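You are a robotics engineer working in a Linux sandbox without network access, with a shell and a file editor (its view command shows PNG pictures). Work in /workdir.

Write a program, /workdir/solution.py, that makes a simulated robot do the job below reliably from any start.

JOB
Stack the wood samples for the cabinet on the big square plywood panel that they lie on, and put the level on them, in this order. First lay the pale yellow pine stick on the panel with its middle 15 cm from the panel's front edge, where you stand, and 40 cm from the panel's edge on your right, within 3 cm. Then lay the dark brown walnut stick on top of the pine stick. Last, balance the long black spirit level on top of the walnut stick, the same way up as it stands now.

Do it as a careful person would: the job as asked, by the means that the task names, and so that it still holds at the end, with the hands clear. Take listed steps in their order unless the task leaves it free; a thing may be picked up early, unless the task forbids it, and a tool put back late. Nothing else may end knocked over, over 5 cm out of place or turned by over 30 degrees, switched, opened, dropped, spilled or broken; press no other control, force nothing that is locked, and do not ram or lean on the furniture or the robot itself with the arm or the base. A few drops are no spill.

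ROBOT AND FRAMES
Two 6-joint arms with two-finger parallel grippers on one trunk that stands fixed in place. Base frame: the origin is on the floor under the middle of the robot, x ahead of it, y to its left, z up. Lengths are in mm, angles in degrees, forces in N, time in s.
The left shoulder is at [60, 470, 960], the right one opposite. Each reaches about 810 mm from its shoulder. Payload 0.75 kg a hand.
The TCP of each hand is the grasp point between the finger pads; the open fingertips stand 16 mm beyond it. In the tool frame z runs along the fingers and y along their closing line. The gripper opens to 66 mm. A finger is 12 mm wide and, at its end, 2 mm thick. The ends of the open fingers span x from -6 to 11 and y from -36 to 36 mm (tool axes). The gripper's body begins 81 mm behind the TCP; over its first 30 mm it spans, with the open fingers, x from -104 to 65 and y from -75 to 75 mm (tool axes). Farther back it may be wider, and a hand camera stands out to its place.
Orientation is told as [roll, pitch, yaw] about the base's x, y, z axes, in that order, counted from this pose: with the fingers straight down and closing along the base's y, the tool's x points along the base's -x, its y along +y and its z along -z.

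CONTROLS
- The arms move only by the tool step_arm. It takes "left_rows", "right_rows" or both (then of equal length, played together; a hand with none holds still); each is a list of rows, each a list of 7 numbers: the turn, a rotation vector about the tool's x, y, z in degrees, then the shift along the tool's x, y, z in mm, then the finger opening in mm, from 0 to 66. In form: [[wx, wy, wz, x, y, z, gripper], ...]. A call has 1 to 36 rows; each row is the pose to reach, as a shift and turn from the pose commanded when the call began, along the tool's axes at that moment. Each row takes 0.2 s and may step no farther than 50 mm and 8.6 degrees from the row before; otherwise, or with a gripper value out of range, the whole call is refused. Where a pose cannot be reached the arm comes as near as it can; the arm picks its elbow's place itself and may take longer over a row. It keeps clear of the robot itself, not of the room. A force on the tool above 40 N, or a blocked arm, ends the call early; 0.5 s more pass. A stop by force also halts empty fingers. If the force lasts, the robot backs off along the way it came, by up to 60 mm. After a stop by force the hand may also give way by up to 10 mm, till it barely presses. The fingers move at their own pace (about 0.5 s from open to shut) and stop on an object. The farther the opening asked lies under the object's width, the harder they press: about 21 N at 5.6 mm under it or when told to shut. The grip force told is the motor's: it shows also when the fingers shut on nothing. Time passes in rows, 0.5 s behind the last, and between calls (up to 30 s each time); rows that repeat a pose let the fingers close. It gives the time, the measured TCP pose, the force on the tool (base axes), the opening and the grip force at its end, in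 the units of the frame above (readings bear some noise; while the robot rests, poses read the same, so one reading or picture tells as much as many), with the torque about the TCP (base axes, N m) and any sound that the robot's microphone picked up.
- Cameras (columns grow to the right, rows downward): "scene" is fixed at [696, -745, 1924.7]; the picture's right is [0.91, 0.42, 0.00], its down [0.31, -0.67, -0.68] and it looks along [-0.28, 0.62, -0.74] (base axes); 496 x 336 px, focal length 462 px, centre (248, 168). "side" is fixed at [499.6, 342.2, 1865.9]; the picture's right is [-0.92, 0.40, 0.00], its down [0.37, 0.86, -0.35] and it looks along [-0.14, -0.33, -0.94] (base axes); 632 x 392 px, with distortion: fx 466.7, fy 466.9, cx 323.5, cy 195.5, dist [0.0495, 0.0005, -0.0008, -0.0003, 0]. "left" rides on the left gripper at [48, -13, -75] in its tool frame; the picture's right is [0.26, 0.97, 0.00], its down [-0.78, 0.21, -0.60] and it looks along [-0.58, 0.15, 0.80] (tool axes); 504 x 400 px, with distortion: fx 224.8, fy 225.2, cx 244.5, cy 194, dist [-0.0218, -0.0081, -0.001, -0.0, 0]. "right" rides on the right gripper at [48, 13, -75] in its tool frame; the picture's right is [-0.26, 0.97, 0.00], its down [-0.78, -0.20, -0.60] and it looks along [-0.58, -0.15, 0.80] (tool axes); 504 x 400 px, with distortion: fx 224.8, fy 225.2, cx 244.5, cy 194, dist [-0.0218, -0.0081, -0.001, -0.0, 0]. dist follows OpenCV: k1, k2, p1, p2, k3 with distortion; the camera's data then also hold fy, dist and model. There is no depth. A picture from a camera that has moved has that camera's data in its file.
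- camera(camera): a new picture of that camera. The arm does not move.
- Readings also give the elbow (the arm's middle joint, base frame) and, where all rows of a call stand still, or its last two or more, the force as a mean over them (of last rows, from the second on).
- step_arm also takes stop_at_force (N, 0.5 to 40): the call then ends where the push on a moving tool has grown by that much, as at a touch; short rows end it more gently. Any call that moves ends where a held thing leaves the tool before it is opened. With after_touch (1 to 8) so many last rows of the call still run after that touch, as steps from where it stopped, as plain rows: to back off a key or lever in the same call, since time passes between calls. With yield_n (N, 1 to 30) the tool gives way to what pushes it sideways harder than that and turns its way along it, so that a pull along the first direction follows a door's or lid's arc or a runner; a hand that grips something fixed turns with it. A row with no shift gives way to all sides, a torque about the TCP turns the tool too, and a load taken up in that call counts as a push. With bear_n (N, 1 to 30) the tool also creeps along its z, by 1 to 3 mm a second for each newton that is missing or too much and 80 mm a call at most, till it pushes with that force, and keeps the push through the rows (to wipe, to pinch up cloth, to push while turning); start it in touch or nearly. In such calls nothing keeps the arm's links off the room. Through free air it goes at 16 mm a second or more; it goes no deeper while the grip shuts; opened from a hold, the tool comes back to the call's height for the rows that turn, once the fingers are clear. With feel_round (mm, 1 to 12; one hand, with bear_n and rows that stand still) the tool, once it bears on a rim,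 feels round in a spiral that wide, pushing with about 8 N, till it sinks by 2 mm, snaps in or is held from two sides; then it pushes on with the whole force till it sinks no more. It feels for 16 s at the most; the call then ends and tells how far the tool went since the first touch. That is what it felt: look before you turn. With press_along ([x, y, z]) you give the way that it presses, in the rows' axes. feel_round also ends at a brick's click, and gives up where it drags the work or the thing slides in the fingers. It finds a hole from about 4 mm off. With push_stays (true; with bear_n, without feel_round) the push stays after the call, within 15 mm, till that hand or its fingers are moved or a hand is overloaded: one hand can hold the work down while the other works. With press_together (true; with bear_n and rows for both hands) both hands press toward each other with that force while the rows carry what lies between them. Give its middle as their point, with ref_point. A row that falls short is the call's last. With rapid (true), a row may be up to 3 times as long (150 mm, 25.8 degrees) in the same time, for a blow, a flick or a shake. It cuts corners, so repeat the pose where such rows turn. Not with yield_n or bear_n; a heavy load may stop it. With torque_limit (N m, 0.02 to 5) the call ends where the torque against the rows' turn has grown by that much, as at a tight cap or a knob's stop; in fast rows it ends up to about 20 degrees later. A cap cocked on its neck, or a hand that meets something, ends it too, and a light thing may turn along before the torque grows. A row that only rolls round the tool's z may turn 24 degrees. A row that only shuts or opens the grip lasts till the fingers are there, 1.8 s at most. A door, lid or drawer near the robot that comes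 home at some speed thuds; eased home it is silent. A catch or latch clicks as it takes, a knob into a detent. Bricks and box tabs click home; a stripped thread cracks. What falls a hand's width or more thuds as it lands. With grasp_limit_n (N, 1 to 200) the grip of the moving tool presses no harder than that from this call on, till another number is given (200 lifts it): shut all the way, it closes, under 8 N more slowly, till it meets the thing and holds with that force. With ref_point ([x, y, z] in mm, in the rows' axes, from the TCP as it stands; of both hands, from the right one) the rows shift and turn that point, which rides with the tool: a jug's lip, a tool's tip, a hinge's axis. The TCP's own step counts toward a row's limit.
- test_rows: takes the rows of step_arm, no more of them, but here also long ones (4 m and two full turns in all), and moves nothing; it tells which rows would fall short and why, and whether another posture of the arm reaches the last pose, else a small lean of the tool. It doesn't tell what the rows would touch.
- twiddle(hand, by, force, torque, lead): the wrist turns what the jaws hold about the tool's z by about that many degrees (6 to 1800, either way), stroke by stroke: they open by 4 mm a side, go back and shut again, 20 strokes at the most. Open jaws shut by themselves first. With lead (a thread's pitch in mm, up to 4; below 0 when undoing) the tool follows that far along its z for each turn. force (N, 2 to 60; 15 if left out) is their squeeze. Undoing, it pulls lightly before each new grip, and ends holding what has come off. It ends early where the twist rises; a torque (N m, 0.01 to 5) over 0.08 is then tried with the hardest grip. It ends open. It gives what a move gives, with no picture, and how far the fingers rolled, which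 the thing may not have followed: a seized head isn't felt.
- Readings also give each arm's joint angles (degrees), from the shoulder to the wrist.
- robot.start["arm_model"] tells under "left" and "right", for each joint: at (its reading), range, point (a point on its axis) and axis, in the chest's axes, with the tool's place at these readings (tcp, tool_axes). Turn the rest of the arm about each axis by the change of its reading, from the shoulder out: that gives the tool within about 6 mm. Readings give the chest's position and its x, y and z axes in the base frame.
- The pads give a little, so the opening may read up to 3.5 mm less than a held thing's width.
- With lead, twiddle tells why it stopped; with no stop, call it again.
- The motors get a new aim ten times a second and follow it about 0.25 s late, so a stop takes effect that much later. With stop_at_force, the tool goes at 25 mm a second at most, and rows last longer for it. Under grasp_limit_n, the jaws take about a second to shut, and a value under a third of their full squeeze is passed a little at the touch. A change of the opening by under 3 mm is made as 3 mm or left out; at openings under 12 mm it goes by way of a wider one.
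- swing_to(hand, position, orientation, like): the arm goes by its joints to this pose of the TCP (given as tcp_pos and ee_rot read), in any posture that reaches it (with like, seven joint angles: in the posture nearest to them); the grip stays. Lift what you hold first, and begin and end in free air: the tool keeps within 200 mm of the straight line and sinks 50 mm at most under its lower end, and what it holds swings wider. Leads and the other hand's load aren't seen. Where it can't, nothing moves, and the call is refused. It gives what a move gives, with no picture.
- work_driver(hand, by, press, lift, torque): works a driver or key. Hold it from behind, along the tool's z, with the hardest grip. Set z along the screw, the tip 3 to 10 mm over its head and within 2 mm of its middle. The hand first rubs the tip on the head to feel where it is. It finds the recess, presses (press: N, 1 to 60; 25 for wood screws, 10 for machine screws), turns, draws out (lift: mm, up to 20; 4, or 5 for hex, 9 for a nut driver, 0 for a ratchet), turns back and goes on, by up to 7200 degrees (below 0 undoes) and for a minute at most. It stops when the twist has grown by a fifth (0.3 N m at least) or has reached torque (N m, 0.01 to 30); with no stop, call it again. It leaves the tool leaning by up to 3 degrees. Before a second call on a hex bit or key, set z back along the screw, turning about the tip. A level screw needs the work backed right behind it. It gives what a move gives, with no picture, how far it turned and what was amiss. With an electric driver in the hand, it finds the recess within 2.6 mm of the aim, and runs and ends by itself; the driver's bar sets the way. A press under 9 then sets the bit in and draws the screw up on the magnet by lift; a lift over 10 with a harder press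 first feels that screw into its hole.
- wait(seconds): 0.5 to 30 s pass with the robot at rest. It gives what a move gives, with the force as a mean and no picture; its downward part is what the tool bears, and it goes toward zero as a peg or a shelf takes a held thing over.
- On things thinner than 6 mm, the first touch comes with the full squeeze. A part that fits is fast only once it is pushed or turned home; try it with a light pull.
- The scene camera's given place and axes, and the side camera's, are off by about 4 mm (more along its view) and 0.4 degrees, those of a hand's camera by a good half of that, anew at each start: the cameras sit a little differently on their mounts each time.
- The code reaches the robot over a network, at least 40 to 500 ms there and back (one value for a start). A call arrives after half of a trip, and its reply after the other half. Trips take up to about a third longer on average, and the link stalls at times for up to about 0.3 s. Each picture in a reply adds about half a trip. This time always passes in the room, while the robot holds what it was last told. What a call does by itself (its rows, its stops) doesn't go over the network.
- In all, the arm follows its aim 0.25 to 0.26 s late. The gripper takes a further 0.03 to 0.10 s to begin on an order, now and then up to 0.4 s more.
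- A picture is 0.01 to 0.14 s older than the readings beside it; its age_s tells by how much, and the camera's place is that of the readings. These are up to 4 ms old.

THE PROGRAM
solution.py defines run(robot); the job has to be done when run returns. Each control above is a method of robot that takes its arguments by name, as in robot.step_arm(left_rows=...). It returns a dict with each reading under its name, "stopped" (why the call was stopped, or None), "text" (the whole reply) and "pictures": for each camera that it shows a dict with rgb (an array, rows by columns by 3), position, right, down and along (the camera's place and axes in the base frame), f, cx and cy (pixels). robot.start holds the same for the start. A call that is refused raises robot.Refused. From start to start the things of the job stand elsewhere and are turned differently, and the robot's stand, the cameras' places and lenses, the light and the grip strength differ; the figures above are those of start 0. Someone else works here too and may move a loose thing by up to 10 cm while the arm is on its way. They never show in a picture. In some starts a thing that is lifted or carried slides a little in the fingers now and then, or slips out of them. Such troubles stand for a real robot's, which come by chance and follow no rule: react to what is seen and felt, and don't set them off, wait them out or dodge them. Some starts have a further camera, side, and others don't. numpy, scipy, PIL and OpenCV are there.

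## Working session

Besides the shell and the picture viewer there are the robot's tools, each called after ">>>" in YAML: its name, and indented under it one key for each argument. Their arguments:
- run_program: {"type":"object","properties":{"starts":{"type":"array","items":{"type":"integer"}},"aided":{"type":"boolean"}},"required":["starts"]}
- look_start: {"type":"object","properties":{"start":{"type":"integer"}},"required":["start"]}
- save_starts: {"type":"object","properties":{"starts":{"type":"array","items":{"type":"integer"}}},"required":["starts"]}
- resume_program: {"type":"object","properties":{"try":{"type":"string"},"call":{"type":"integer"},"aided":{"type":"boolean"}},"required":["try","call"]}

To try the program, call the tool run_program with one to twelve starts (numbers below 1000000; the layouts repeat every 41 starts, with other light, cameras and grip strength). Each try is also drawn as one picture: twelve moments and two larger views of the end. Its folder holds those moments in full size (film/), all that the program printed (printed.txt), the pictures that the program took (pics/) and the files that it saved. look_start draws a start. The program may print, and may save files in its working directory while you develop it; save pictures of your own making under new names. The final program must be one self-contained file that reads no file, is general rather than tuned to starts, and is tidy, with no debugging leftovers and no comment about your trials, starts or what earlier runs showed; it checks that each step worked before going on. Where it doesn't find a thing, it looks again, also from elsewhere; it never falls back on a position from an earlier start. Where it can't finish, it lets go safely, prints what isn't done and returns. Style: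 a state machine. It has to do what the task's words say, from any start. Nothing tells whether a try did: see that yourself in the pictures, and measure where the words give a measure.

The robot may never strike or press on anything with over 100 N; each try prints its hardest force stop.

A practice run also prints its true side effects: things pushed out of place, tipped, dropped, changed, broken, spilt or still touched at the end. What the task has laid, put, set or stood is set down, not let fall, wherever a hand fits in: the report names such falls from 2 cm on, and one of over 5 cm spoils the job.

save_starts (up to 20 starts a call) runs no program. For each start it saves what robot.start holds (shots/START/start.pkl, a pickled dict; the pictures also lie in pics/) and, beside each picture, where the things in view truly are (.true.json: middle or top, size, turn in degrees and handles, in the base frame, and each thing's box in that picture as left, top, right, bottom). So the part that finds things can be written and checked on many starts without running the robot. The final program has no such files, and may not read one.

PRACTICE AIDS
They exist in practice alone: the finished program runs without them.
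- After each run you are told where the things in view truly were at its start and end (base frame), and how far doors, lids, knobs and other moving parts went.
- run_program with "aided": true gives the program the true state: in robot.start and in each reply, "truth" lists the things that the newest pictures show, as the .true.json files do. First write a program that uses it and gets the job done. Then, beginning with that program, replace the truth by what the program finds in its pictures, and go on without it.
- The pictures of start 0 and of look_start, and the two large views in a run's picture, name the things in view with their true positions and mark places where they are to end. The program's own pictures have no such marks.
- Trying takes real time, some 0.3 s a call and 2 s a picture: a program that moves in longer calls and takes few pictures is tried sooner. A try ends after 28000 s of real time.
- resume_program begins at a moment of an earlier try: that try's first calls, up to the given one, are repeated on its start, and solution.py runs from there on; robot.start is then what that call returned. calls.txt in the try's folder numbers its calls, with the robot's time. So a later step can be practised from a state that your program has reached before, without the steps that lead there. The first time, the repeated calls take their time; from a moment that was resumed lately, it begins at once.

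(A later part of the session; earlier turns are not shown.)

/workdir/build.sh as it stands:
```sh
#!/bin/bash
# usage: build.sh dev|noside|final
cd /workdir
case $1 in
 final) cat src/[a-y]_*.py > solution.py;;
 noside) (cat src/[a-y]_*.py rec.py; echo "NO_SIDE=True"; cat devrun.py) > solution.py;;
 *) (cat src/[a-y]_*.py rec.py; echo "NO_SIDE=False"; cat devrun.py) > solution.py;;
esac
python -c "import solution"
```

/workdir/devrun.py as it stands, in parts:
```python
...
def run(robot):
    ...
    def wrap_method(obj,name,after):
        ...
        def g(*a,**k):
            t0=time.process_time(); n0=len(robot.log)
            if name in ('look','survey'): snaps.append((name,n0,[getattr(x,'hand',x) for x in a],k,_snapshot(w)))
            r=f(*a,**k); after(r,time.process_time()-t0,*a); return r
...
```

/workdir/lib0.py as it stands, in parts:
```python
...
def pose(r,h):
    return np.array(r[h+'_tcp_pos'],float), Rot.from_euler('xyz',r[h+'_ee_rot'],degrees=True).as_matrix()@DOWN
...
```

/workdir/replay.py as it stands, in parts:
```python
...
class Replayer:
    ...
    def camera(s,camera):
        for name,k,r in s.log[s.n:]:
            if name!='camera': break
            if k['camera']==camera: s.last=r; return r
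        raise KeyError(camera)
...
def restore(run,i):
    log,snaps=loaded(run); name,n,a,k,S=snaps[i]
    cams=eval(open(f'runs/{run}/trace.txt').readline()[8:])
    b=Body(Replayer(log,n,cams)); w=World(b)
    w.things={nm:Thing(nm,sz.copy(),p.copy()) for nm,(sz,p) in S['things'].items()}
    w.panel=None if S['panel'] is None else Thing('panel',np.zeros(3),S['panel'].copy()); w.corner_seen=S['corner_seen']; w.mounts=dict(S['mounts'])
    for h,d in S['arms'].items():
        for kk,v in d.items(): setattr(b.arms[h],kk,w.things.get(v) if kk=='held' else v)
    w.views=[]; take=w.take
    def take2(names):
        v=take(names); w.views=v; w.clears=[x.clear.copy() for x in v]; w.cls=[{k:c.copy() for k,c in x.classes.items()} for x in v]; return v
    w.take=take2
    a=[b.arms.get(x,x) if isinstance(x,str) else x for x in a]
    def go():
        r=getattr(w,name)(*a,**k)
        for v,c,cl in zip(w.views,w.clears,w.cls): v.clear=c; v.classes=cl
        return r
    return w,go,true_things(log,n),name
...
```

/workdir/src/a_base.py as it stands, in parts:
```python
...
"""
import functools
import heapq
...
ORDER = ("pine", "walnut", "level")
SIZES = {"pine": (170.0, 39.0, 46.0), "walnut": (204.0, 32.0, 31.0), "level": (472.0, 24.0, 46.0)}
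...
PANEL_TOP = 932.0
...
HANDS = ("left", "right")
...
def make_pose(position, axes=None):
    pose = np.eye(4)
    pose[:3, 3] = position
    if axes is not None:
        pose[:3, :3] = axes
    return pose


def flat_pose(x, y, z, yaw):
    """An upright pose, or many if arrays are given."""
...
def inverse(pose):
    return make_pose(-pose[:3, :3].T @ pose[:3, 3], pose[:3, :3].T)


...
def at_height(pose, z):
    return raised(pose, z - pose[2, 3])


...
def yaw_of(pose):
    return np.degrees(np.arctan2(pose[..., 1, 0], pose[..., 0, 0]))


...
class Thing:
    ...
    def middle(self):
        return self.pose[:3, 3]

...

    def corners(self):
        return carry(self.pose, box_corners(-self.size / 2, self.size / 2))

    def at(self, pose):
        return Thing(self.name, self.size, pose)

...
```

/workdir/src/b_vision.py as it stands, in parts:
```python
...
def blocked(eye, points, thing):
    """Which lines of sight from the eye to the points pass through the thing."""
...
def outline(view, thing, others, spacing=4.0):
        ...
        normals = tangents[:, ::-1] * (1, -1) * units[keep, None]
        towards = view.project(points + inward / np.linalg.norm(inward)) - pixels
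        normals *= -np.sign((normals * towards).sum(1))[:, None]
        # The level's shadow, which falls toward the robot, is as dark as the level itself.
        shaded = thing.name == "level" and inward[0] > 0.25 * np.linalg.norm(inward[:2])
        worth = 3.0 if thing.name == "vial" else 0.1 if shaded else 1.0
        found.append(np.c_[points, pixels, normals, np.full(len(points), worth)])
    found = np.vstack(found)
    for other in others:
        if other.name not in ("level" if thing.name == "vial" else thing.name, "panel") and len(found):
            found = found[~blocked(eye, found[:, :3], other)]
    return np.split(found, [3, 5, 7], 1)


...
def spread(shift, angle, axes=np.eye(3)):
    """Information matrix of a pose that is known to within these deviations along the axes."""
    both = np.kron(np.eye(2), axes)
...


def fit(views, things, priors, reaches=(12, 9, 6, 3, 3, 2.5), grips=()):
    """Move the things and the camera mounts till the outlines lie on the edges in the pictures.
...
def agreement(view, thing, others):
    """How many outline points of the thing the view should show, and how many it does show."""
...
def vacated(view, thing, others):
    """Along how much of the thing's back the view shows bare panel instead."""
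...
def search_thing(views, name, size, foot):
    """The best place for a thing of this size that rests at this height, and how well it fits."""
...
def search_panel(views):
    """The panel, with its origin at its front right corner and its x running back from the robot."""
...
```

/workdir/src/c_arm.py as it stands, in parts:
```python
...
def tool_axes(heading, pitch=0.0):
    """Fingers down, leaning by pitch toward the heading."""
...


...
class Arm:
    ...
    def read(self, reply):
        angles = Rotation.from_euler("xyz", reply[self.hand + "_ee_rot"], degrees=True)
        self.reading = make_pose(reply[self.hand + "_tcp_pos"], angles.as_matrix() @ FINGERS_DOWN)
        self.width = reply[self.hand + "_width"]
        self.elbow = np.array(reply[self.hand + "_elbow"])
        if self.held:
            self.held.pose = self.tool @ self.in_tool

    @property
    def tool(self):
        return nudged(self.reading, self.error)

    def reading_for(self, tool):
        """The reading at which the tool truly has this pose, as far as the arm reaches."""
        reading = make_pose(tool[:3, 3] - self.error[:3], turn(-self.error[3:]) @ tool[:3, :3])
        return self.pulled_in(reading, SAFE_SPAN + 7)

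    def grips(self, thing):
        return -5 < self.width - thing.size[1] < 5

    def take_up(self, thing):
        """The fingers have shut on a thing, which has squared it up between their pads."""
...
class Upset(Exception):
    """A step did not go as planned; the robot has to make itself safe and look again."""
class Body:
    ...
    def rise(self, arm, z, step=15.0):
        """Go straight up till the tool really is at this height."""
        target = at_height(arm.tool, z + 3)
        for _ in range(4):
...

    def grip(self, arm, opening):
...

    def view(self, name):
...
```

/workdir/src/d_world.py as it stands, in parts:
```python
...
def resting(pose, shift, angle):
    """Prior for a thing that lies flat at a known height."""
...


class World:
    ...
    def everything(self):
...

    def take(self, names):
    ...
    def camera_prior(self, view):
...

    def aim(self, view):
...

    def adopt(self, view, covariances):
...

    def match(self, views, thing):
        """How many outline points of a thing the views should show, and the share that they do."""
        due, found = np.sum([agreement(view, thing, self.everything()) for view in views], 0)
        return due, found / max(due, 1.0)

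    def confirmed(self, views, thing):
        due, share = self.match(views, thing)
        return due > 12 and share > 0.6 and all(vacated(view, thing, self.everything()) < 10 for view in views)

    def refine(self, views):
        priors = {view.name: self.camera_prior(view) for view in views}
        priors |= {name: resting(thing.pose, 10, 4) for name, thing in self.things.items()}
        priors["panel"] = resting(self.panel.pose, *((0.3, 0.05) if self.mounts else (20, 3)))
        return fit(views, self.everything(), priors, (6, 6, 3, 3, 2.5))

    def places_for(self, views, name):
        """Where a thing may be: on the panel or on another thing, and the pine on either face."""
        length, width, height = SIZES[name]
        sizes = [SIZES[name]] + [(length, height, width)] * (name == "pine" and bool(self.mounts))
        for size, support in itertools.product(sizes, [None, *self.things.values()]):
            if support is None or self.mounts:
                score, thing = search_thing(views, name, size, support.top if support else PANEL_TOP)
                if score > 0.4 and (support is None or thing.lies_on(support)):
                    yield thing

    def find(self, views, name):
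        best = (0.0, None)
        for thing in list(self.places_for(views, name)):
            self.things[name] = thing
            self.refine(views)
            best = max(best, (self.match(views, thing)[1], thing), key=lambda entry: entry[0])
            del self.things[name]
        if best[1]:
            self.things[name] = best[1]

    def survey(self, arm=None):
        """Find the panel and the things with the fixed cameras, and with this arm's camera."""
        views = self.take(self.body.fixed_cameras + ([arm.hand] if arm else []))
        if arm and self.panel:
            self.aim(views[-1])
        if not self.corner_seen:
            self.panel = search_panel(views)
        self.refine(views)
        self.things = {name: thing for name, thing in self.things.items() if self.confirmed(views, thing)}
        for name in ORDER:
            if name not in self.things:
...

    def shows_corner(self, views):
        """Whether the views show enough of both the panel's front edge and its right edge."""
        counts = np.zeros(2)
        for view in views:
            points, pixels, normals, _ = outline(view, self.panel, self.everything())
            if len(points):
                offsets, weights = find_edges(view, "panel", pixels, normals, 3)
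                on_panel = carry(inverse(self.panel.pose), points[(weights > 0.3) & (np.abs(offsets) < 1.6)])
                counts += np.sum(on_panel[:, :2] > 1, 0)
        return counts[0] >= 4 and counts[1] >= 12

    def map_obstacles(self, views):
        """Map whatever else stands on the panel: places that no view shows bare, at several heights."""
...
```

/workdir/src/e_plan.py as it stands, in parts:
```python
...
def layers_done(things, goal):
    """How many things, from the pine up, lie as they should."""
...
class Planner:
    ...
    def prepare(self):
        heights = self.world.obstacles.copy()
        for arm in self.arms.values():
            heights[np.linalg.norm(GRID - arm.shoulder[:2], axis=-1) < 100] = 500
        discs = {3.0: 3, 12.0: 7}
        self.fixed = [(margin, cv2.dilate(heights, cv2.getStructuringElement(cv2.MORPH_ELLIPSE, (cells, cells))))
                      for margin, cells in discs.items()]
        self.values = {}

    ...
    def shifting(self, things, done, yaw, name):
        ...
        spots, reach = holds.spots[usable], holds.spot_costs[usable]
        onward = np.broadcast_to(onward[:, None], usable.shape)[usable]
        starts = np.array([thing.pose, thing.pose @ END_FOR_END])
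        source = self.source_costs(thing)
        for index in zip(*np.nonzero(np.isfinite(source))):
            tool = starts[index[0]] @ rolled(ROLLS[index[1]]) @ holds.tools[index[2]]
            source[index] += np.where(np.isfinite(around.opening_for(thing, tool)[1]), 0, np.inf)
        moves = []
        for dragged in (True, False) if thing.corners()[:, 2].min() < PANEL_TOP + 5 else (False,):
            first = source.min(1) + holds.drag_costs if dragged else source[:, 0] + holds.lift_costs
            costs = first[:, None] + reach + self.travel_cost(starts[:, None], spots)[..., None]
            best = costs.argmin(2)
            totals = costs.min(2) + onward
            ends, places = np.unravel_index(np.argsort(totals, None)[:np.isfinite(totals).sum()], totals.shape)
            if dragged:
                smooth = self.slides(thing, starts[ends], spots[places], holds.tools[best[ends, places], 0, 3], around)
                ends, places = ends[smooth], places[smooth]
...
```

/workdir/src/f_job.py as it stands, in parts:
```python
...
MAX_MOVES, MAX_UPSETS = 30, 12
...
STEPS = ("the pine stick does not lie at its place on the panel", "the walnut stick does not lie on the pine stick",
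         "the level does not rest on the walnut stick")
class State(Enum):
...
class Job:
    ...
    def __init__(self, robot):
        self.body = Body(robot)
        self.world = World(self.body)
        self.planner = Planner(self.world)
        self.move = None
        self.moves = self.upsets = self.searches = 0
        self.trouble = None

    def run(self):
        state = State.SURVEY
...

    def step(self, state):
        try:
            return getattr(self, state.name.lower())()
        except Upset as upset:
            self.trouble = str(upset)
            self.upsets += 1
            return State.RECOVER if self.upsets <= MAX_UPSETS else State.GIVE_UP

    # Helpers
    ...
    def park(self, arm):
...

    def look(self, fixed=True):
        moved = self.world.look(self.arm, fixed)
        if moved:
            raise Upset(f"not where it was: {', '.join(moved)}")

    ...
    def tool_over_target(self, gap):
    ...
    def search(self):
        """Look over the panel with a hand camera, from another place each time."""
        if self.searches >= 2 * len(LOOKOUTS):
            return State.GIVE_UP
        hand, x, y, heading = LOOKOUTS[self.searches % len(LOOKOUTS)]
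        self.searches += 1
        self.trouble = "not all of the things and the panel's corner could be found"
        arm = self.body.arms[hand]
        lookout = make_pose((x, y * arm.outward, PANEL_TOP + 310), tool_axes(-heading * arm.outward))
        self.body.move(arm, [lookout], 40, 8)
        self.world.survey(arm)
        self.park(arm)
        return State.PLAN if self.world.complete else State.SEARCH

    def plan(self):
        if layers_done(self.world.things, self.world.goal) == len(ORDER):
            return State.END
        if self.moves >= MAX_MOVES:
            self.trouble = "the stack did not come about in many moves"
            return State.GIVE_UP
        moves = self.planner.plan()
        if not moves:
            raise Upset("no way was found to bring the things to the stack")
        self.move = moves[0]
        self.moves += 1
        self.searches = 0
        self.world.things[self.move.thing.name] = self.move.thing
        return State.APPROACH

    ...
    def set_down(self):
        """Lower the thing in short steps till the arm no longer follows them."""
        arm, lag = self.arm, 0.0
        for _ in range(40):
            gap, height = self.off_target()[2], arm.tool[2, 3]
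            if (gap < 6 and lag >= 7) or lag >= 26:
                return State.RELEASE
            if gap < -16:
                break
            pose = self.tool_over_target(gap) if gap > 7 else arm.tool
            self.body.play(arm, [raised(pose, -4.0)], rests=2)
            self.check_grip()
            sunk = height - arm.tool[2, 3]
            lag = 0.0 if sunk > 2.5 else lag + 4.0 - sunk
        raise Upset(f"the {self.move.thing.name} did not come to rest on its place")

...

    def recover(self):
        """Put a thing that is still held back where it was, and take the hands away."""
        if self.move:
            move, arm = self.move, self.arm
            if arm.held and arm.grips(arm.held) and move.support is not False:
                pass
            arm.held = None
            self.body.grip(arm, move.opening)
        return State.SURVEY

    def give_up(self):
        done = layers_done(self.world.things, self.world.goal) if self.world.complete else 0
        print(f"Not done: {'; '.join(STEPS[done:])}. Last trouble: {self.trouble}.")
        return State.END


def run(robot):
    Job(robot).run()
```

View /workdir/v/a.png

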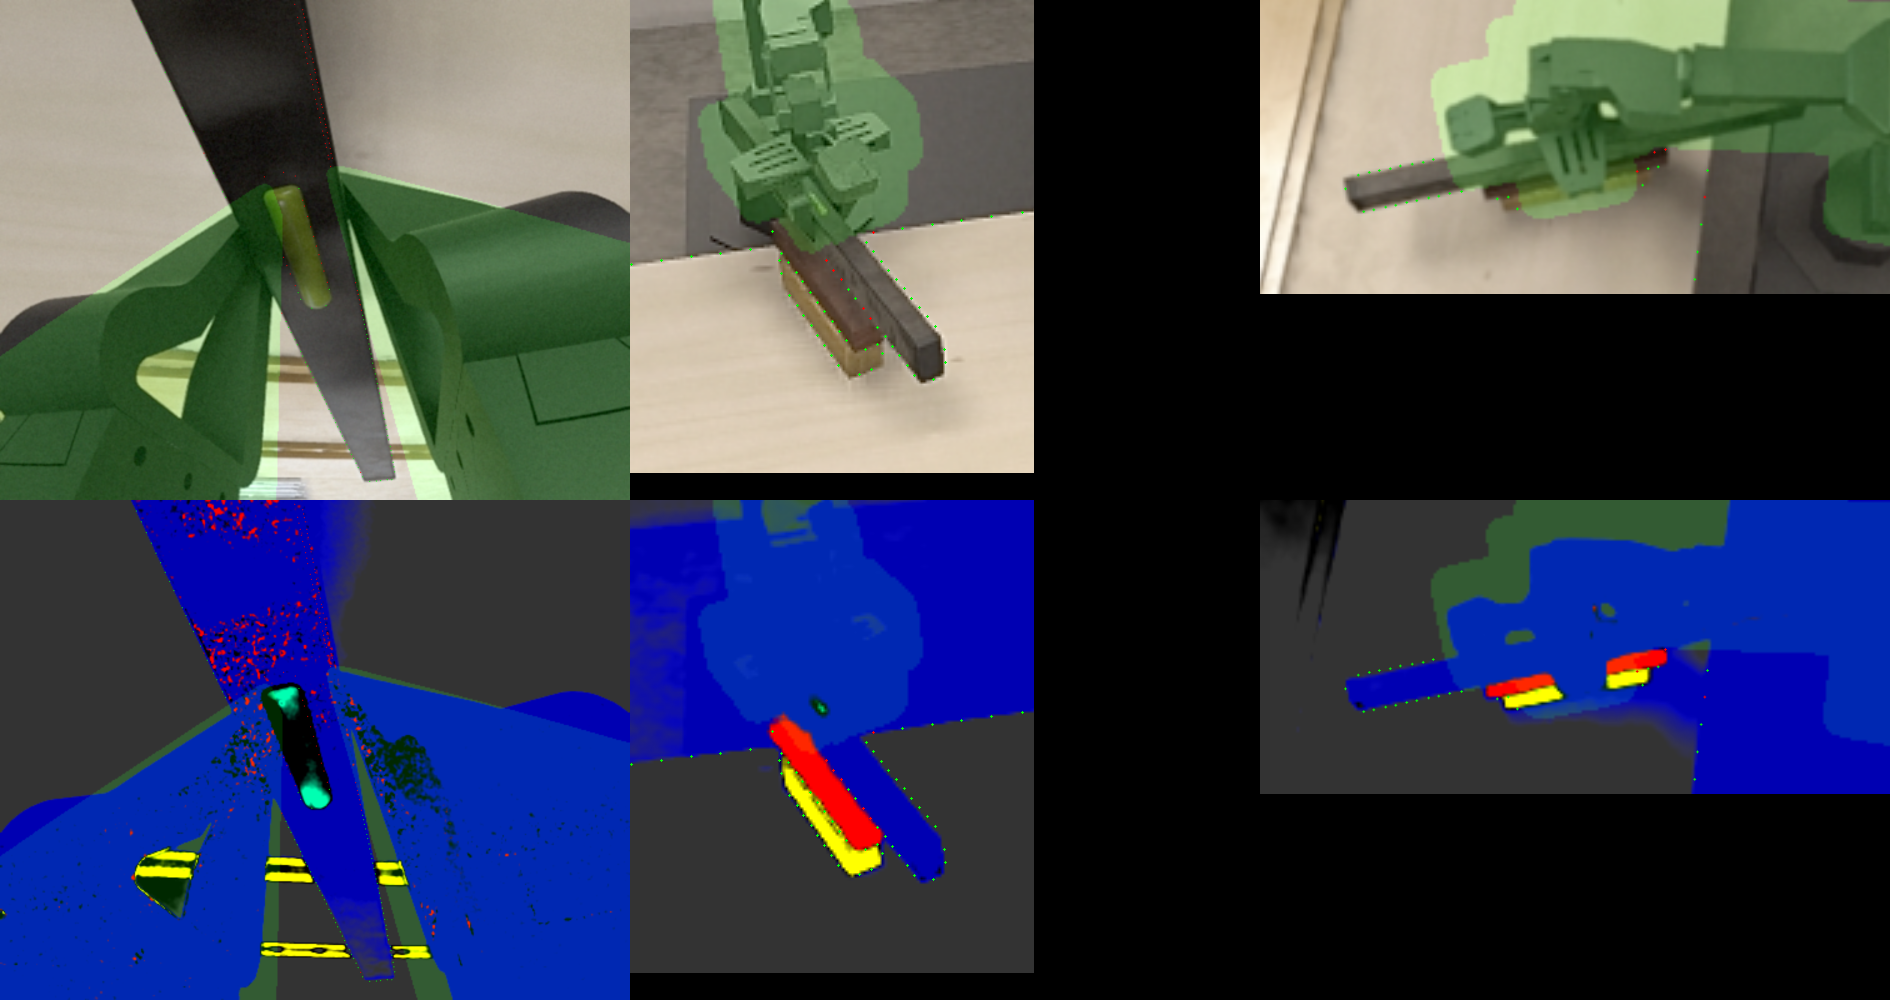

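```bash
cd /workdir && python - <<'EOF'
p='src/b_vision.py'; s=open(p).read()
s=s.replace("""    for other in others:
        if other.name not in ("level" if thing.name == "vial" else thing.name, "panel") and len(found):
            found = found[~blocked(eye, found[:, :3], other)]
""","""    pixel_size = np.linalg.norm(found[:, :3] - eye, axis=1, keepdims=True) / view.focal[0]
    inside = found[:, :3] - 2.5 * pixel_size * found[:, 5:7] @ view.camera[:3, :2].T
    for other in others:
        if other.name not in ("level" if thing.name == "vial" else thing.name, "panel"):
            free = ~blocked(eye, found[:, :3], other) & ~blocked(eye, inside, other)
            found, inside = found[free], inside[free]
""")
open(p,'w').write(s)

p='src/d_world.py'; s=open(p).read()
a=s.index("    def confirmed(self"); b=s.index("    def shows_corner")
s=s[:a]+'''    def confirmed(self, views, thing):
        due, share = self.match(views, thing)
        return due > 12 and share > 0.6 and not self.refuted(views, thing)

    def refuted(self, views, thing):
        """Whether the views show that the thing is not there; one that is hidden is not refuted."""
        due, share = self.match(views, thing)
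        return (due > 12 and share < 0.5) or any(vacated(view, thing, self.everything()) > 10 for view in views)

    def refine(self, views):
        priors = {view.name: self.camera_prior(view) for view in views}
        priors |= {name: resting(thing.pose, 10, 4) for name, thing in self.things.items()}
        priors["panel"] = resting(self.panel.pose, *((0.3, 0.05) if self.mounts else (20, 3)))
        return fit(views, self.everything(), priors, (6, 6, 3, 3, 2.5))

    def places_for(self, views, name):
        """Where a thing may be: on the panel, on others or under one; the pine on either face."""
        length, width, height = SIZES[name]
        sizes, feet = [SIZES[name]], {PANEL_TOP}
        others = [thing for thing in self.things.values() if thing.name != name]
        if self.mounts:
            sizes += [(length, height, width)] * (name == "pine")
            feet |= {round(other.top) for other in others}
            feet.add(PANEL_TOP + sum(SIZES[lower][2] for lower in ORDER[:ORDER.index(name)]))
        for size in sizes:
            for foot in feet:
                score, thing = search_thing(views, name, size, foot)
                if score > 0.4:
                    yield thing
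            for other in others:
                if other.bottom > PANEL_TOP + size[2] - 4:
                    yield Thing(name, np.array(size), at_height(other.pose, other.bottom - size[2] / 2))

    def find(self, views, name):
        """Put the thing at the place that the views bear out best, if they bear out any."""
        known, found = self.things, []
        for thing in list(self.places_for(views, name)):
            self.things = {key: other.at(other.pose) for key, other in known.items()} | {name: thing}
            self.refine(views)
            if self.confirmed(views, thing):
                found.append((self.match(views, thing)[1], thing))
        self.things = known
        if found:
            self.things[name] = max(found, key=lambda entry: entry[0])[1]

    def survey(self, arm=None):
        """Find the panel and the things with the fixed cameras, and with this arm's camera."""
        views = self.take(self.body.fixed_cameras + ([arm.hand] if arm else []))
        if arm and self.panel:
            self.aim(views[-1])
        if not self.corner_seen:
            self.panel = search_panel(views)
        self.refine(views)
        for name in 2 * ORDER[::-1]:
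            if name not in self.things or not self.confirmed(views, self.things[name]):
                self.find(views, name)
        covariances = self.refine(views)
        self.things = {name: thing for name, thing in self.things.items() if not self.refuted(views, thing)}
        self.corner_seen = self.corner_seen or self.shows_corner(views)
        if len(self.things) == len(ORDER):
            self.map_obstacles(views)
            if self.corner_seen and len(views) > 1:
                self.mounts |= {view.name: view.mount for view in views if view.name not in HANDS}
        if arm:
            self.adopt(views[-1], covariances)

'''+s[b:]
a=s.index("    def look(self")
s=s[:a]+'''    def look(self, arm, sought, fixed=True):
        """Find the arm's true pose among the things, and the pose of the thing that it seeks or holds.

        Returns the names of the things that are not where they were.
        """
        views = self.take([arm.hand] + (self.body.fixed_cameras if fixed else []))
        priors = {view.name: self.camera_prior(view) for view in views}
        priors |= {name: resting(thing.pose, 2, 0.7) for name, thing in self.things.items()}
        priors["panel"] = resting(self.panel.pose, 0.3, 0.05)
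        self.aim(views[0])
        grips = []
        if arm.held:
            sought.pose = views[0].mount @ arm.in_tool
            priors[sought.name] = (sought.pose, spread(100, 50))
            grips = [(arm.hand, sought.name, arm.in_tool, spread((3, 2, 3), (0.7, 1.5, 1), sought.pose[:3, :3]))]
        covariances = fit(views, self.everything(), priors, grips=grips)
        moved = [name for name, thing in self.things.items()
                 if self.is_gone(views if thing is sought else views[1:], thing)]
        if not moved:
            self.adopt(views[0], covariances)
            if arm.held:
                arm.in_tool = inverse(arm.tool) @ sought.pose
        return moved

    def is_gone(self, views, thing):
        fixed = [view for view in views if view.name not in HANDS]
        due, share = self.match(views, thing)
        return (due > 25 and share < 0.35) or any(vacated(view, thing, self.everything()) > 14 for view in fixed)
'''
s=s.replace("""        due, found = np.sum([agreement(view, thing, self.everything()) for view in views], 0)
""","""        due, found = sum((agreement(view, thing, self.everything()) for view in views), np.zeros(2))
""")
open(p,'w').write(s)

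p='src/a_base.py'; s=open(p).read()
s=s.replace("""    def corners(self):
""","""    @property
    def bottom(self):
        return self.corners()[:, 2].min()

    def corners(self):
""")
open(p,'w').write(s)
p='src/e_plan.py'; s=open(p).read()
s=s.replace("thing.corners()[:, 2].min() < PANEL_TOP + 5","thing.bottom < PANEL_TOP + 5").replace("axis=-1) < 100] = 500","axis=-1) < 120] = 500")
open(p,'w').write(s)
p='src/c_arm.py'; s=open(p).read()
s=s.replace("""        self.elbow = np.array(reply[self.hand + "_elbow"])
""","""        self.lift_force = reply[self.hand + "_ft_force"][2]
        self.elbow = np.array(reply[self.hand + "_elbow"])
""")
open(p,'w').write(s)

p='src/f_job.py'; s=open(p).read()
s=s.replace("self.world.look(self.arm, fixed)","self.world.look(self.arm, self.move.thing, fixed)")
s=s.replace("""            if (gap < 6 and lag >= 7) or lag >= 26:
""","""            if lag >= (26 if gap > 8 else 2.5 if arm.lift_force > 14 else 10):
""")
s=s.replace("""make_pose((x, y * arm.outward, PANEL_TOP + 310), tool_axes(-heading * arm.outward))""","""make_pose((x, y * arm.outward, PANEL_TOP + 290), tool_axes(-heading * arm.outward, 12))""")
s=s.replace("""            return State.RECOVER if self.upsets <= MAX_UPSETS else State.GIVE_UP
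""","""            return State.RECOVER if self.upsets <= MAX_UPSETS + 3 else State.GIVE_UP
""")
s=s.replace("""        if self.moves >= MAX_MOVES:
            self.trouble = "the stack did not come about in many moves"
            return State.GIVE_UP
""","""        if self.moves >= MAX_MOVES or self.upsets >= MAX_UPSETS:
            return State.GIVE_UP
""")
s=s.replace("""        self.move = moves[0]
""","""        self.move = moves[0]
        self.origin = None if self.move.dragged else self.move.thing.pose
""")
s=s.replace("""        self.move = None
        self.moves = self.upsets = self.searches = 0
        self.trouble = None
""","""        self.move = None
        self.origin = None  # where a lifted thing can be put back
        self.moves = self.upsets = self.searches = 0
        self.trouble = "the things did not stay where they were put"
""")
a=s.index("    def recover(self)"); b=s.index("def run(robot)")
s=s[:a]+'''    def recover(self):
        """Put a thing that is still held back where it was, else right where it is, and look again."""
        if not self.move:
            return State.SURVEY
        move, arm, thing = self.move, self.arm, self.move.thing
        if not (arm.held and arm.grips(thing)):
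            arm.held = None
            self.body.grip(arm, move.opening)
            return State.SURVEY
        origin, self.origin, move.support = self.origin, None, None
        if origin is None:
            move.target = flat_pose(*thing.middle[:2], PANEL_TOP + thing.size[2] / 2, yaw_of(thing.pose))
        else:
            move.target = origin
            self.body.rise(arm, move.travel_z)
        self.body.move(arm, [at_height(self.tool_over_target(0), arm.tool[2, 3])], 15, 3, rows=5)
        return State.SET_DOWN

    def give_up(self):
        for arm in self.body.arms.values():
            with contextlib.suppress(Upset):
                if arm.held:
                    self.body.grip(arm, self.move.opening)
                self.park(arm)
        done = layers_done(self.world.things, self.world.goal) if self.world.complete else 0
        print(f"Not done: {'; '.join(STEPS[done:])}. The last trouble was that {self.trouble}.")
        return State.END


'''+s[b:]
s=s.replace('''raise Upset(f"not where it was: {', '.join(moved)}")''','''raise Upset(f"the {moved[0]} was not where it had been")''')
open(p,'w').write(s)
p='src/a_base.py'; s=open(p).read()
s=s.replace("import functools","import contextlib\nimport functools")
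open(p,'w').write(s)

p='devrun.py'; s=open(p).read()
s=s.replace("[getattr(x,'hand',x) for x in a]","[getattr(x,'hand',getattr(x,'name',x)) for x in a]")
open(p,'w').write(s)
p='replay.py'; s=open(p).read()
s=s.replace("b.arms.get(x,x) if","b.arms.get(x,w.things.get(x)) if")
open(p,'w').write(s)
EOF
python replay.py 009_start26 17,18,19; python t7.py scene,side | grep -c LOST;  python t7.py scene | grep LOST
```

```text
17 survey None {'pine': (array([ 396.6, -433.9,  954.8]), 20.8), 'walnut': (array([ 393.5, -430.8,  993.4]), 22.0), 'level': (array([ 377.8, -429.8, 1032. ]), 23.1)}
    pine [('scene', [13.0, 13.0], np.float64(0.0)), ('side', [13.0, 13.0], np.float64(0.0))]
    walnut [('scene', [12.0, 12.0], np.float64(0.0)), ('side', [0.0, 0.0], np.float64(0.0))]
    level [('scene', [34.0, 26.0], np.float64(0.0)), ('side', [64.0, 53.0], np.float64(0.0))]
18 survey None {'level': (array([ 377.5, -430.3, 1032. ]), 23.2)}
    level [('scene', [34.0, 27.0], np.float64(0.0)), ('side', [44.0, 39.0], np.float64(0.0)), ('right', [125.0, 86.0], np.float64(0.0))]
19 survey None {'level': (array([ 377.8, -429.8, 1032. ]), 23.1)}
    level [('scene', [34.0, 27.0], np.float64(0.0)), ('side', [64.0, 53.0], np.float64(0.0)), ('left', [0.0, 0.0], np.float64(0.0))]
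0
21 1.8s corner False goal [-4.2 -6.5] {'level': ([-5.0, 0.0], -0.1), 'pine': ([-5.0, -0.0], 0.2)} LOST
```

```bash
cd /workdir && sed -i 's/return due > 12 and share > 0.6 and not/return due > 7 and share > 0.6 and not/' src/d_world.py && python replay.py 009_start26 18,19 && ./build.sh dev
cat > summ.py <<'EOF'
import sys,glob,re
for d in sorted(glob.glob(f'runs/{sys.argv[1]}*')):
    L=open(d+'/trace.txt').read().split('\n'); print('==',d,L[0])
    for i,l in enumerate(L):
        if l.startswith(' PLAN'): print(l,L[i+1])
        elif l.startswith(('UPSET','END','CRASH','SEARCH','GIVE')): print(f'{i}:',l)
        elif l.startswith('RELEASE') and 'r' in sys.argv: print('      ',l)
EOF
```

```text
18 survey None {'level': (array([ 378.2, -429.9, 1032. ]), 23.2), 'walnut': (array([ 393.3, -430.9,  993.5]), 22.0), 'pine': (array([ 396.7, -433.9,  955. ]), 20.8)}
    level [('scene', [34.0, 27.0], np.float64(0.0)), ('side', [44.0, 39.0], np.float64(0.0)), ('right', [119.0, 89.0], np.float64(0.0))]
    walnut [('scene', [12.0, 12.0], np.float64(0.0)), ('side', [0.0, 0.0], np.float64(0.0)), ('right', [0.0, 0.0], np.float64(0.0))]
    pine [('scene', [13.0, 13.0], np.float64(0.0)), ('side', [13.0, 13.0], np.float64(0.0)), ('right', [0.0, 0.0], np.float64(0.0))]
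19 survey None {'level': (array([ 377.8, -429.8, 1032. ]), 23.1), 'walnut': (array([ 393.2, -430.9,  993.5]), 22.0), 'pine': (array([ 396.6, -433.9,  955. ]), 20.8)}
    level [('scene', [34.0, 27.0], np.float64(0.0)), ('side', [64.0, 53.0], np.float64(0.0)), ('left', [0.0, 0.0], np.float64(0.0))]
    walnut [('scene', [12.0, 12.0], np.float64(0.0)), ('side', [0.0, 0.0], np.float64(0.0)), ('left', [0.0, 0.0], np.float64(0.0))]
    pine [('scene', [13.0, 13.0], np.float64(0.0)), ('side', [13.0, 13.0], np.float64(0.0)), ('left', [0.0, 0.0], np.float64(0.0))]
```

>>> run_program:
  starts: [0,1,2,3,4,5]
  aided: true

```text
start 0: the program ran to its end; ended at 247 s after 154 calls; force stops 0; side effects: none; picture: runs/010_start0/film.png
truly, at the start (base frame, mm): pine offcut middle [397.0, 200.0, 955.0], turned -90.0 degrees; square plywood panel middle [1014.0, 439.0, 926.0], turned -89.0 degrees; walnut offcut middle [367.0, -26.0, 947.0], turned -175.0 degrees; spirit level middle [594.0, 38.0, 955.0], turned -82.0 degrees; tape measure middle [450.0, 430.0, 965.0], turned -90.0 degrees
truly, at the end (base frame, mm): pine offcut middle [406.0, 65.0, 955.0], turned -109.0 degrees; square plywood panel middle [1014.0, 439.0, 926.0], turned -89.0 degrees; walnut offcut middle [406.0, 62.0, 993.0], turned 160.0 degrees; spirit level middle [407.0, 64.0, 1031.0], turned -21.0 degrees; tape measure middle [450.0, 430.0, 965.0], turned -90.0 degrees

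start 1: the program ran to its end; ended at 285 s after 163 calls; force stops 0; side effects: none; picture: runs/010_start1/film.png
truly, at the start (base frame, mm): pine offcut middle [356.0, 210.0, 955.0], turned -90.0 degrees; square plywood panel middle [1014.0, 339.0, 926.0], turned -89.0 degrees; walnut offcut middle [380.0, -168.0, 947.0], turned -124.0 degrees; spirit level middle [521.0, -123.0, 955.0], turned 98.0 degrees; tape measure middle [450.0, 330.0, 965.0], turned -90.0 degrees
truly, at the end (base frame, mm): pine offcut middle [408.0, -29.0, 955.0], turned -180.0 degrees; square plywood panel middle [1014.0, 339.0, 926.0], turned -89.0 degrees; walnut offcut middle [407.0, -29.0, 993.0], turned -90.0 degrees; spirit level middle [407.0, -29.0, 1031.0], turned 91.0 degrees; tape measure middle [450.0, 330.0, 965.0], turned -90.0 degrees

start 2: the program ran to its end; ended at 277 s after 201 calls; force stops 0; side effects: none; picture: runs/010_start2/film.png
truly, at the start (base frame, mm): pine offcut middle [551.0, 207.0, 955.0], turned -90.0 degrees; square plywood panel middle [1064.0, 289.0, 926.0], turned -89.0 degrees; walnut offcut middle [468.0, -207.0, 947.0], turned 158.0 degrees; spirit level middle [626.0, -91.0, 955.0], turned 82.0 degrees
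truly, at the end (base frame, mm): pine offcut middle [455.0, -80.0, 955.0], turned 120.0 degrees; square plywood panel middle [1064.0, 289.0, 926.0], turned -89.0 degrees; walnut offcut middle [457.0, -82.0, 993.0], turned -151.0 degrees; spirit level middle [460.0, -80.0, 1031.0], turned 28.0 degrees

start 3: the program ran to its end; ended at 203 s after 154 calls; force stops 0; side effects: none; picture: runs/010_start3/film.png
truly, at the start (base frame, mm): pine offcut middle [413.0, 81.0, 955.0], turned -90.0 degrees; square plywood panel middle [1014.0, 339.0, 926.0], turned -89.0 degrees; walnut offcut middle [390.0, -252.0, 947.0], turned -60.0 degrees; spirit level middle [550.0, 67.0, 955.0], turned -97.0 degrees; tape measure middle [450.0, 330.0, 965.0], turned -90.0 degrees
truly, at the end (base frame, mm): pine offcut middle [405.0, -38.0, 955.0], turned 180.0 degrees; square plywood panel middle [1014.0, 339.0, 926.0], turned -89.0 degrees; walnut offcut middle [407.0, -37.0, 993.0], turned -91.0 degrees; spirit level middle [409.0, -40.0, 1031.0], turned -91.0 degrees; tape measure middle [450.0, 330.0, 965.0], turned -90.0 degrees

start 4: the program ran to its end; ended at 265 s after 203 calls; force stops 0; side effects: none; picture: runs/010_start4/film.png
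truly, at the start (base frame, mm): pine offcut middle [366.0, 268.0, 955.0], turned -90.0 degrees; square plywood panel middle [1014.0, 389.0, 926.0], turned -89.0 degrees; walnut offcut middle [366.0, -68.0, 947.0], turned 55.0 degrees; spirit level middle [561.0, -84.0, 955.0], turned 95.0 degrees; tape measure middle [450.0, 380.0, 965.0], turned -90.0 degrees
truly, at the end (base frame, mm): pine offcut middle [404.0, 19.0, 955.0], turned -139.0 degrees; square plywood panel middle [1014.0, 389.0, 926.0], turned -89.0 degrees; walnut offcut middle [408.0, 17.0, 993.0], turned 130.0 degrees; spirit level middle [399.0, 21.0, 1031.0], turned 131.0 degrees; tape measure middle [450.0, 380.0, 965.0], turned -90.0 degrees

start 5: the program ran to its end; ended at 187 s after 146 calls; force stops 0; side effects: none; picture: runs/010_start5/film.png
truly, at the start (base frame, mm): pine offcut middle [424.0, 113.0, 955.0], turned -90.0 degrees; square plywood panel middle [1014.0, 339.0, 926.0], turned -89.0 degrees; walnut offcut middle [324.0, -111.0, 947.0], turned 134.0 degrees; spirit level middle [550.0, -20.0, 955.0], turned -90.0 degrees; tape measure middle [450.0, 330.0, 965.0], turned -90.0 degrees
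truly, at the end (base frame, mm): pine offcut middle [406.0, -36.0, 955.0], turned 179.0 degrees; square plywood panel middle [1014.0, 339.0, 926.0], turned -89.0 degrees; walnut offcut middle [410.0, -43.0, 993.0], turned 89.0 degrees; spirit level middle [408.0, -48.0, 1031.0], turned -92.0 degrees; tape measure middle [450.0, 330.0, 965.0], turned -90.0 degrees
```

```bash
cd /workdir && python summ.py 010 r | cut -c1-200
```

```text
== runs/010_start0 cameras ['scene', 'side']
 PLAN 1.2s     pine L lift s0 p12 r0 o66/66 (396,199,0)->(404,68,-20) z26 c1.2
       RELEASE [ 1.0 -0.8  1.1  0.1 -1.0  0.1]
 PLAN 0.9s     walnut L lift s0 p34 r0 o62/62 (366,-26,5)->(405,65,-19) z72 c1.6
       RELEASE [ 2.7 -1.5 -0.6 -0.4 -1.5 -0.1]
 PLAN 1.6s     level L drag s-206 p18 r0 o54/54 (594,38,-81)->(570,300,-75) z0 c1.3
       RELEASE [-2.1 -0.9  1.2  0.9 -0.5  0.0]
 PLAN 1.6s     level L lift s0 p24 r0 o54/54 (561,303,-76)->(404,62,-20) z103 c1.4
       RELEASE [ 2.8  0.4  0.8 -0.4 -1.3 -0.0]
186: END moves 4 upsets 0
== runs/010_start1 cameras ['scene', 'side']
 PLAN 1.1s     walnut R drag s0 p0 r0 o62/62 (378,-170,55)->(395,-300,59) z0 c1.0
       RELEASE [-0.1 -1.4 -0.4 -0.3  0.0 -0.0]
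 PLAN 0.8s     pine L lift s0 p34 r0 o66/66 (353,207,0)->(403,-33,-90) z26 c1.7
       RELEASE [-0.1  0.9 -0.4  0.2 -0.5  0.3]
 PLAN 1.5s     walnut R lift s0 p24 r0 o62/62 (395,-301,61)->(406,-30,90) z72 c1.4
       RELEASE [ 0.3 -1.3 -1.0 -0.7 -1.0 -0.4]
 PLAN 1.5s     level R lift s0 p34 r0 o54/54 (519,-125,98)->(405,-31,90) z102 c1.6
       RELEASE [ 0.8 -0.7 -1.1 -0.5 -0.9 -0.2]
195: END moves 4 upsets 0
== runs/010_start2 cameras ['scene', 'side']
 PLAN 1.7s     level R drag s-206 p18 r-14 o54/54 (620,-91,81)->(605,-300,75) z0 c1.3
       RELEASE [-0.4 -2.4 -1.7 -0.8 -0.2  0.1]
 PLAN 1.1s     pine L drag s0 p24 r0 o66/66 (546,207,0)->(360,-50,-75) z0 c1.6
       RELEASE [ 1.4  1.1 -3.8  0.4 -1.1  0.2]
 PLAN 1.3s     pine R lift s0 p12 r0 o66/66 (360,-53,105)->(448,-81,29) z56 c1.4
       RELEASE [ 2.0  0.5 -0.2  0.3 -1.3  0.2]
 PLAN 1.5s     walnut R lift s0 p24 r0 o62/62 (461,-207,-21)->(450,-81,30) z71 c1.3
       RELEASE [-0.1  1.9 11.2  0.4 -0.2  0.3]
 PLAN 1.4s     level R lift s0 p34 r0 o54/54 (602,-297,75)->(450,-82,28) z102 c1.6
       RELEASE [ 3.5 -0.4 -1.3 -0.1 -1.7  0.0]
243: END moves 5 upsets 0
== runs/010_start3 cameras ['scene', 'side']
 PLAN 1.2s     pine L lift s0 p34 r0 o66/66 (416,84,0)->(408,-27,-90) z26 c1.6
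       RELEASE [ 1.5  1.1 -1.0  0.4 -1.5  0.3]
 PLAN 0.9s     walnut R lift s0 p24 r0 o62/62 (393,-249,119)->(408,-34,90) z72 c1.4
       RELEASE [-0.1 -0.7  7.7 -0.5 -0.3 -0.0]
 PLAN 1.4s     level R drag s-206 p34 r0 o54/54 (554,70,83)->(500,-100,75) z0 c1.3
       RELEASE [ 0.2 -0.9  1.4 -0.6 -0.2 -0.1]
 PLAN 1.4s     level R lift s-36 p24 r0 o54/54 (499,-102,75)->(410,-34,89) z103 c1.5
       RELEASE [ 3.8 -2.5 -0.8 -0.4 -1.0 -0.0]
185: END moves 4 upsets 0
== runs/010_start4 cameras ['scene', 'side']
 PLAN 1.4s     walnut R drag s-36 p0 r0 o62/62 (364,-64,54)->(325,-50,119) z0 c1.0
       RELEASE [ 2.3 -1.8  0.1 -0.7 -0.5  0.3]
 PLAN 1.0s     pine L lift s0 p24 r0 o66/66 (364,272,0)->(403,23,-50) z26 c1.4
       RELEASE [-0.4  0.6  7.8 -0.2 -0.2  0.0]
 PLAN 1.3s     walnut L lift s0 p24 r0 o62/62 (325,-47,-59)->(402,24,-49) z71 c1.2
       RELEASE [ 2.1 -0.4 -4.3  0.1 -1.2 -0.3]
 PLAN 1.8s     level L drag s-206 p18 r14 o54/54 (559,-80,-84)->(500,50,-59) z0 c1.3
       RELEASE [-1.4 -1.6 -1.9  0.5 -0.1 -0.3]
 PLAN 1.6s     level L lift s-36 p24 r0 o54/54 (496,47,-60)->(405,19,-49) z103 c1.4
       RELEASE [ 2.3 -0.2  6.2 -0.1 -1.6 -0.0]
246: END moves 5 upsets 0
== runs/010_start5 cameras ['scene', 'side']
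 PLAN 1.2s     pine L lift s0 p34 r0 o66/66 (421,110,0)->(402,-31,-90) z26 c1.6
       RELEASE [ 1.4 -0.3 -1.5  0.2 -1.0  0.2]
 PLAN 0.8s     walnut R lift s18 p24 r0 o62/62 (320,-112,134)->(402,-38,89) z71 c1.5
       RELEASE [ 3.0  0.7 -4.2  0.0 -0.8  0.0]
 PLAN 1.6s     level R drag s-206 p0 r-14 o54/54 (546,-21,89)->(500,-150,90) z0 c1.2
       RELEASE [-4.3 -0.6 -2.1  0.0  0.2 -0.1]
 PLAN 1.3s     level R lift s0 p34 r0 o54/54 (508,-154,88)->(407,-45,89) z102 c1.4
       RELEASE [ 0.8 -0.5  1.6 -1.0 -0.8 -0.2]
178: END moves 4 upsets 0
```

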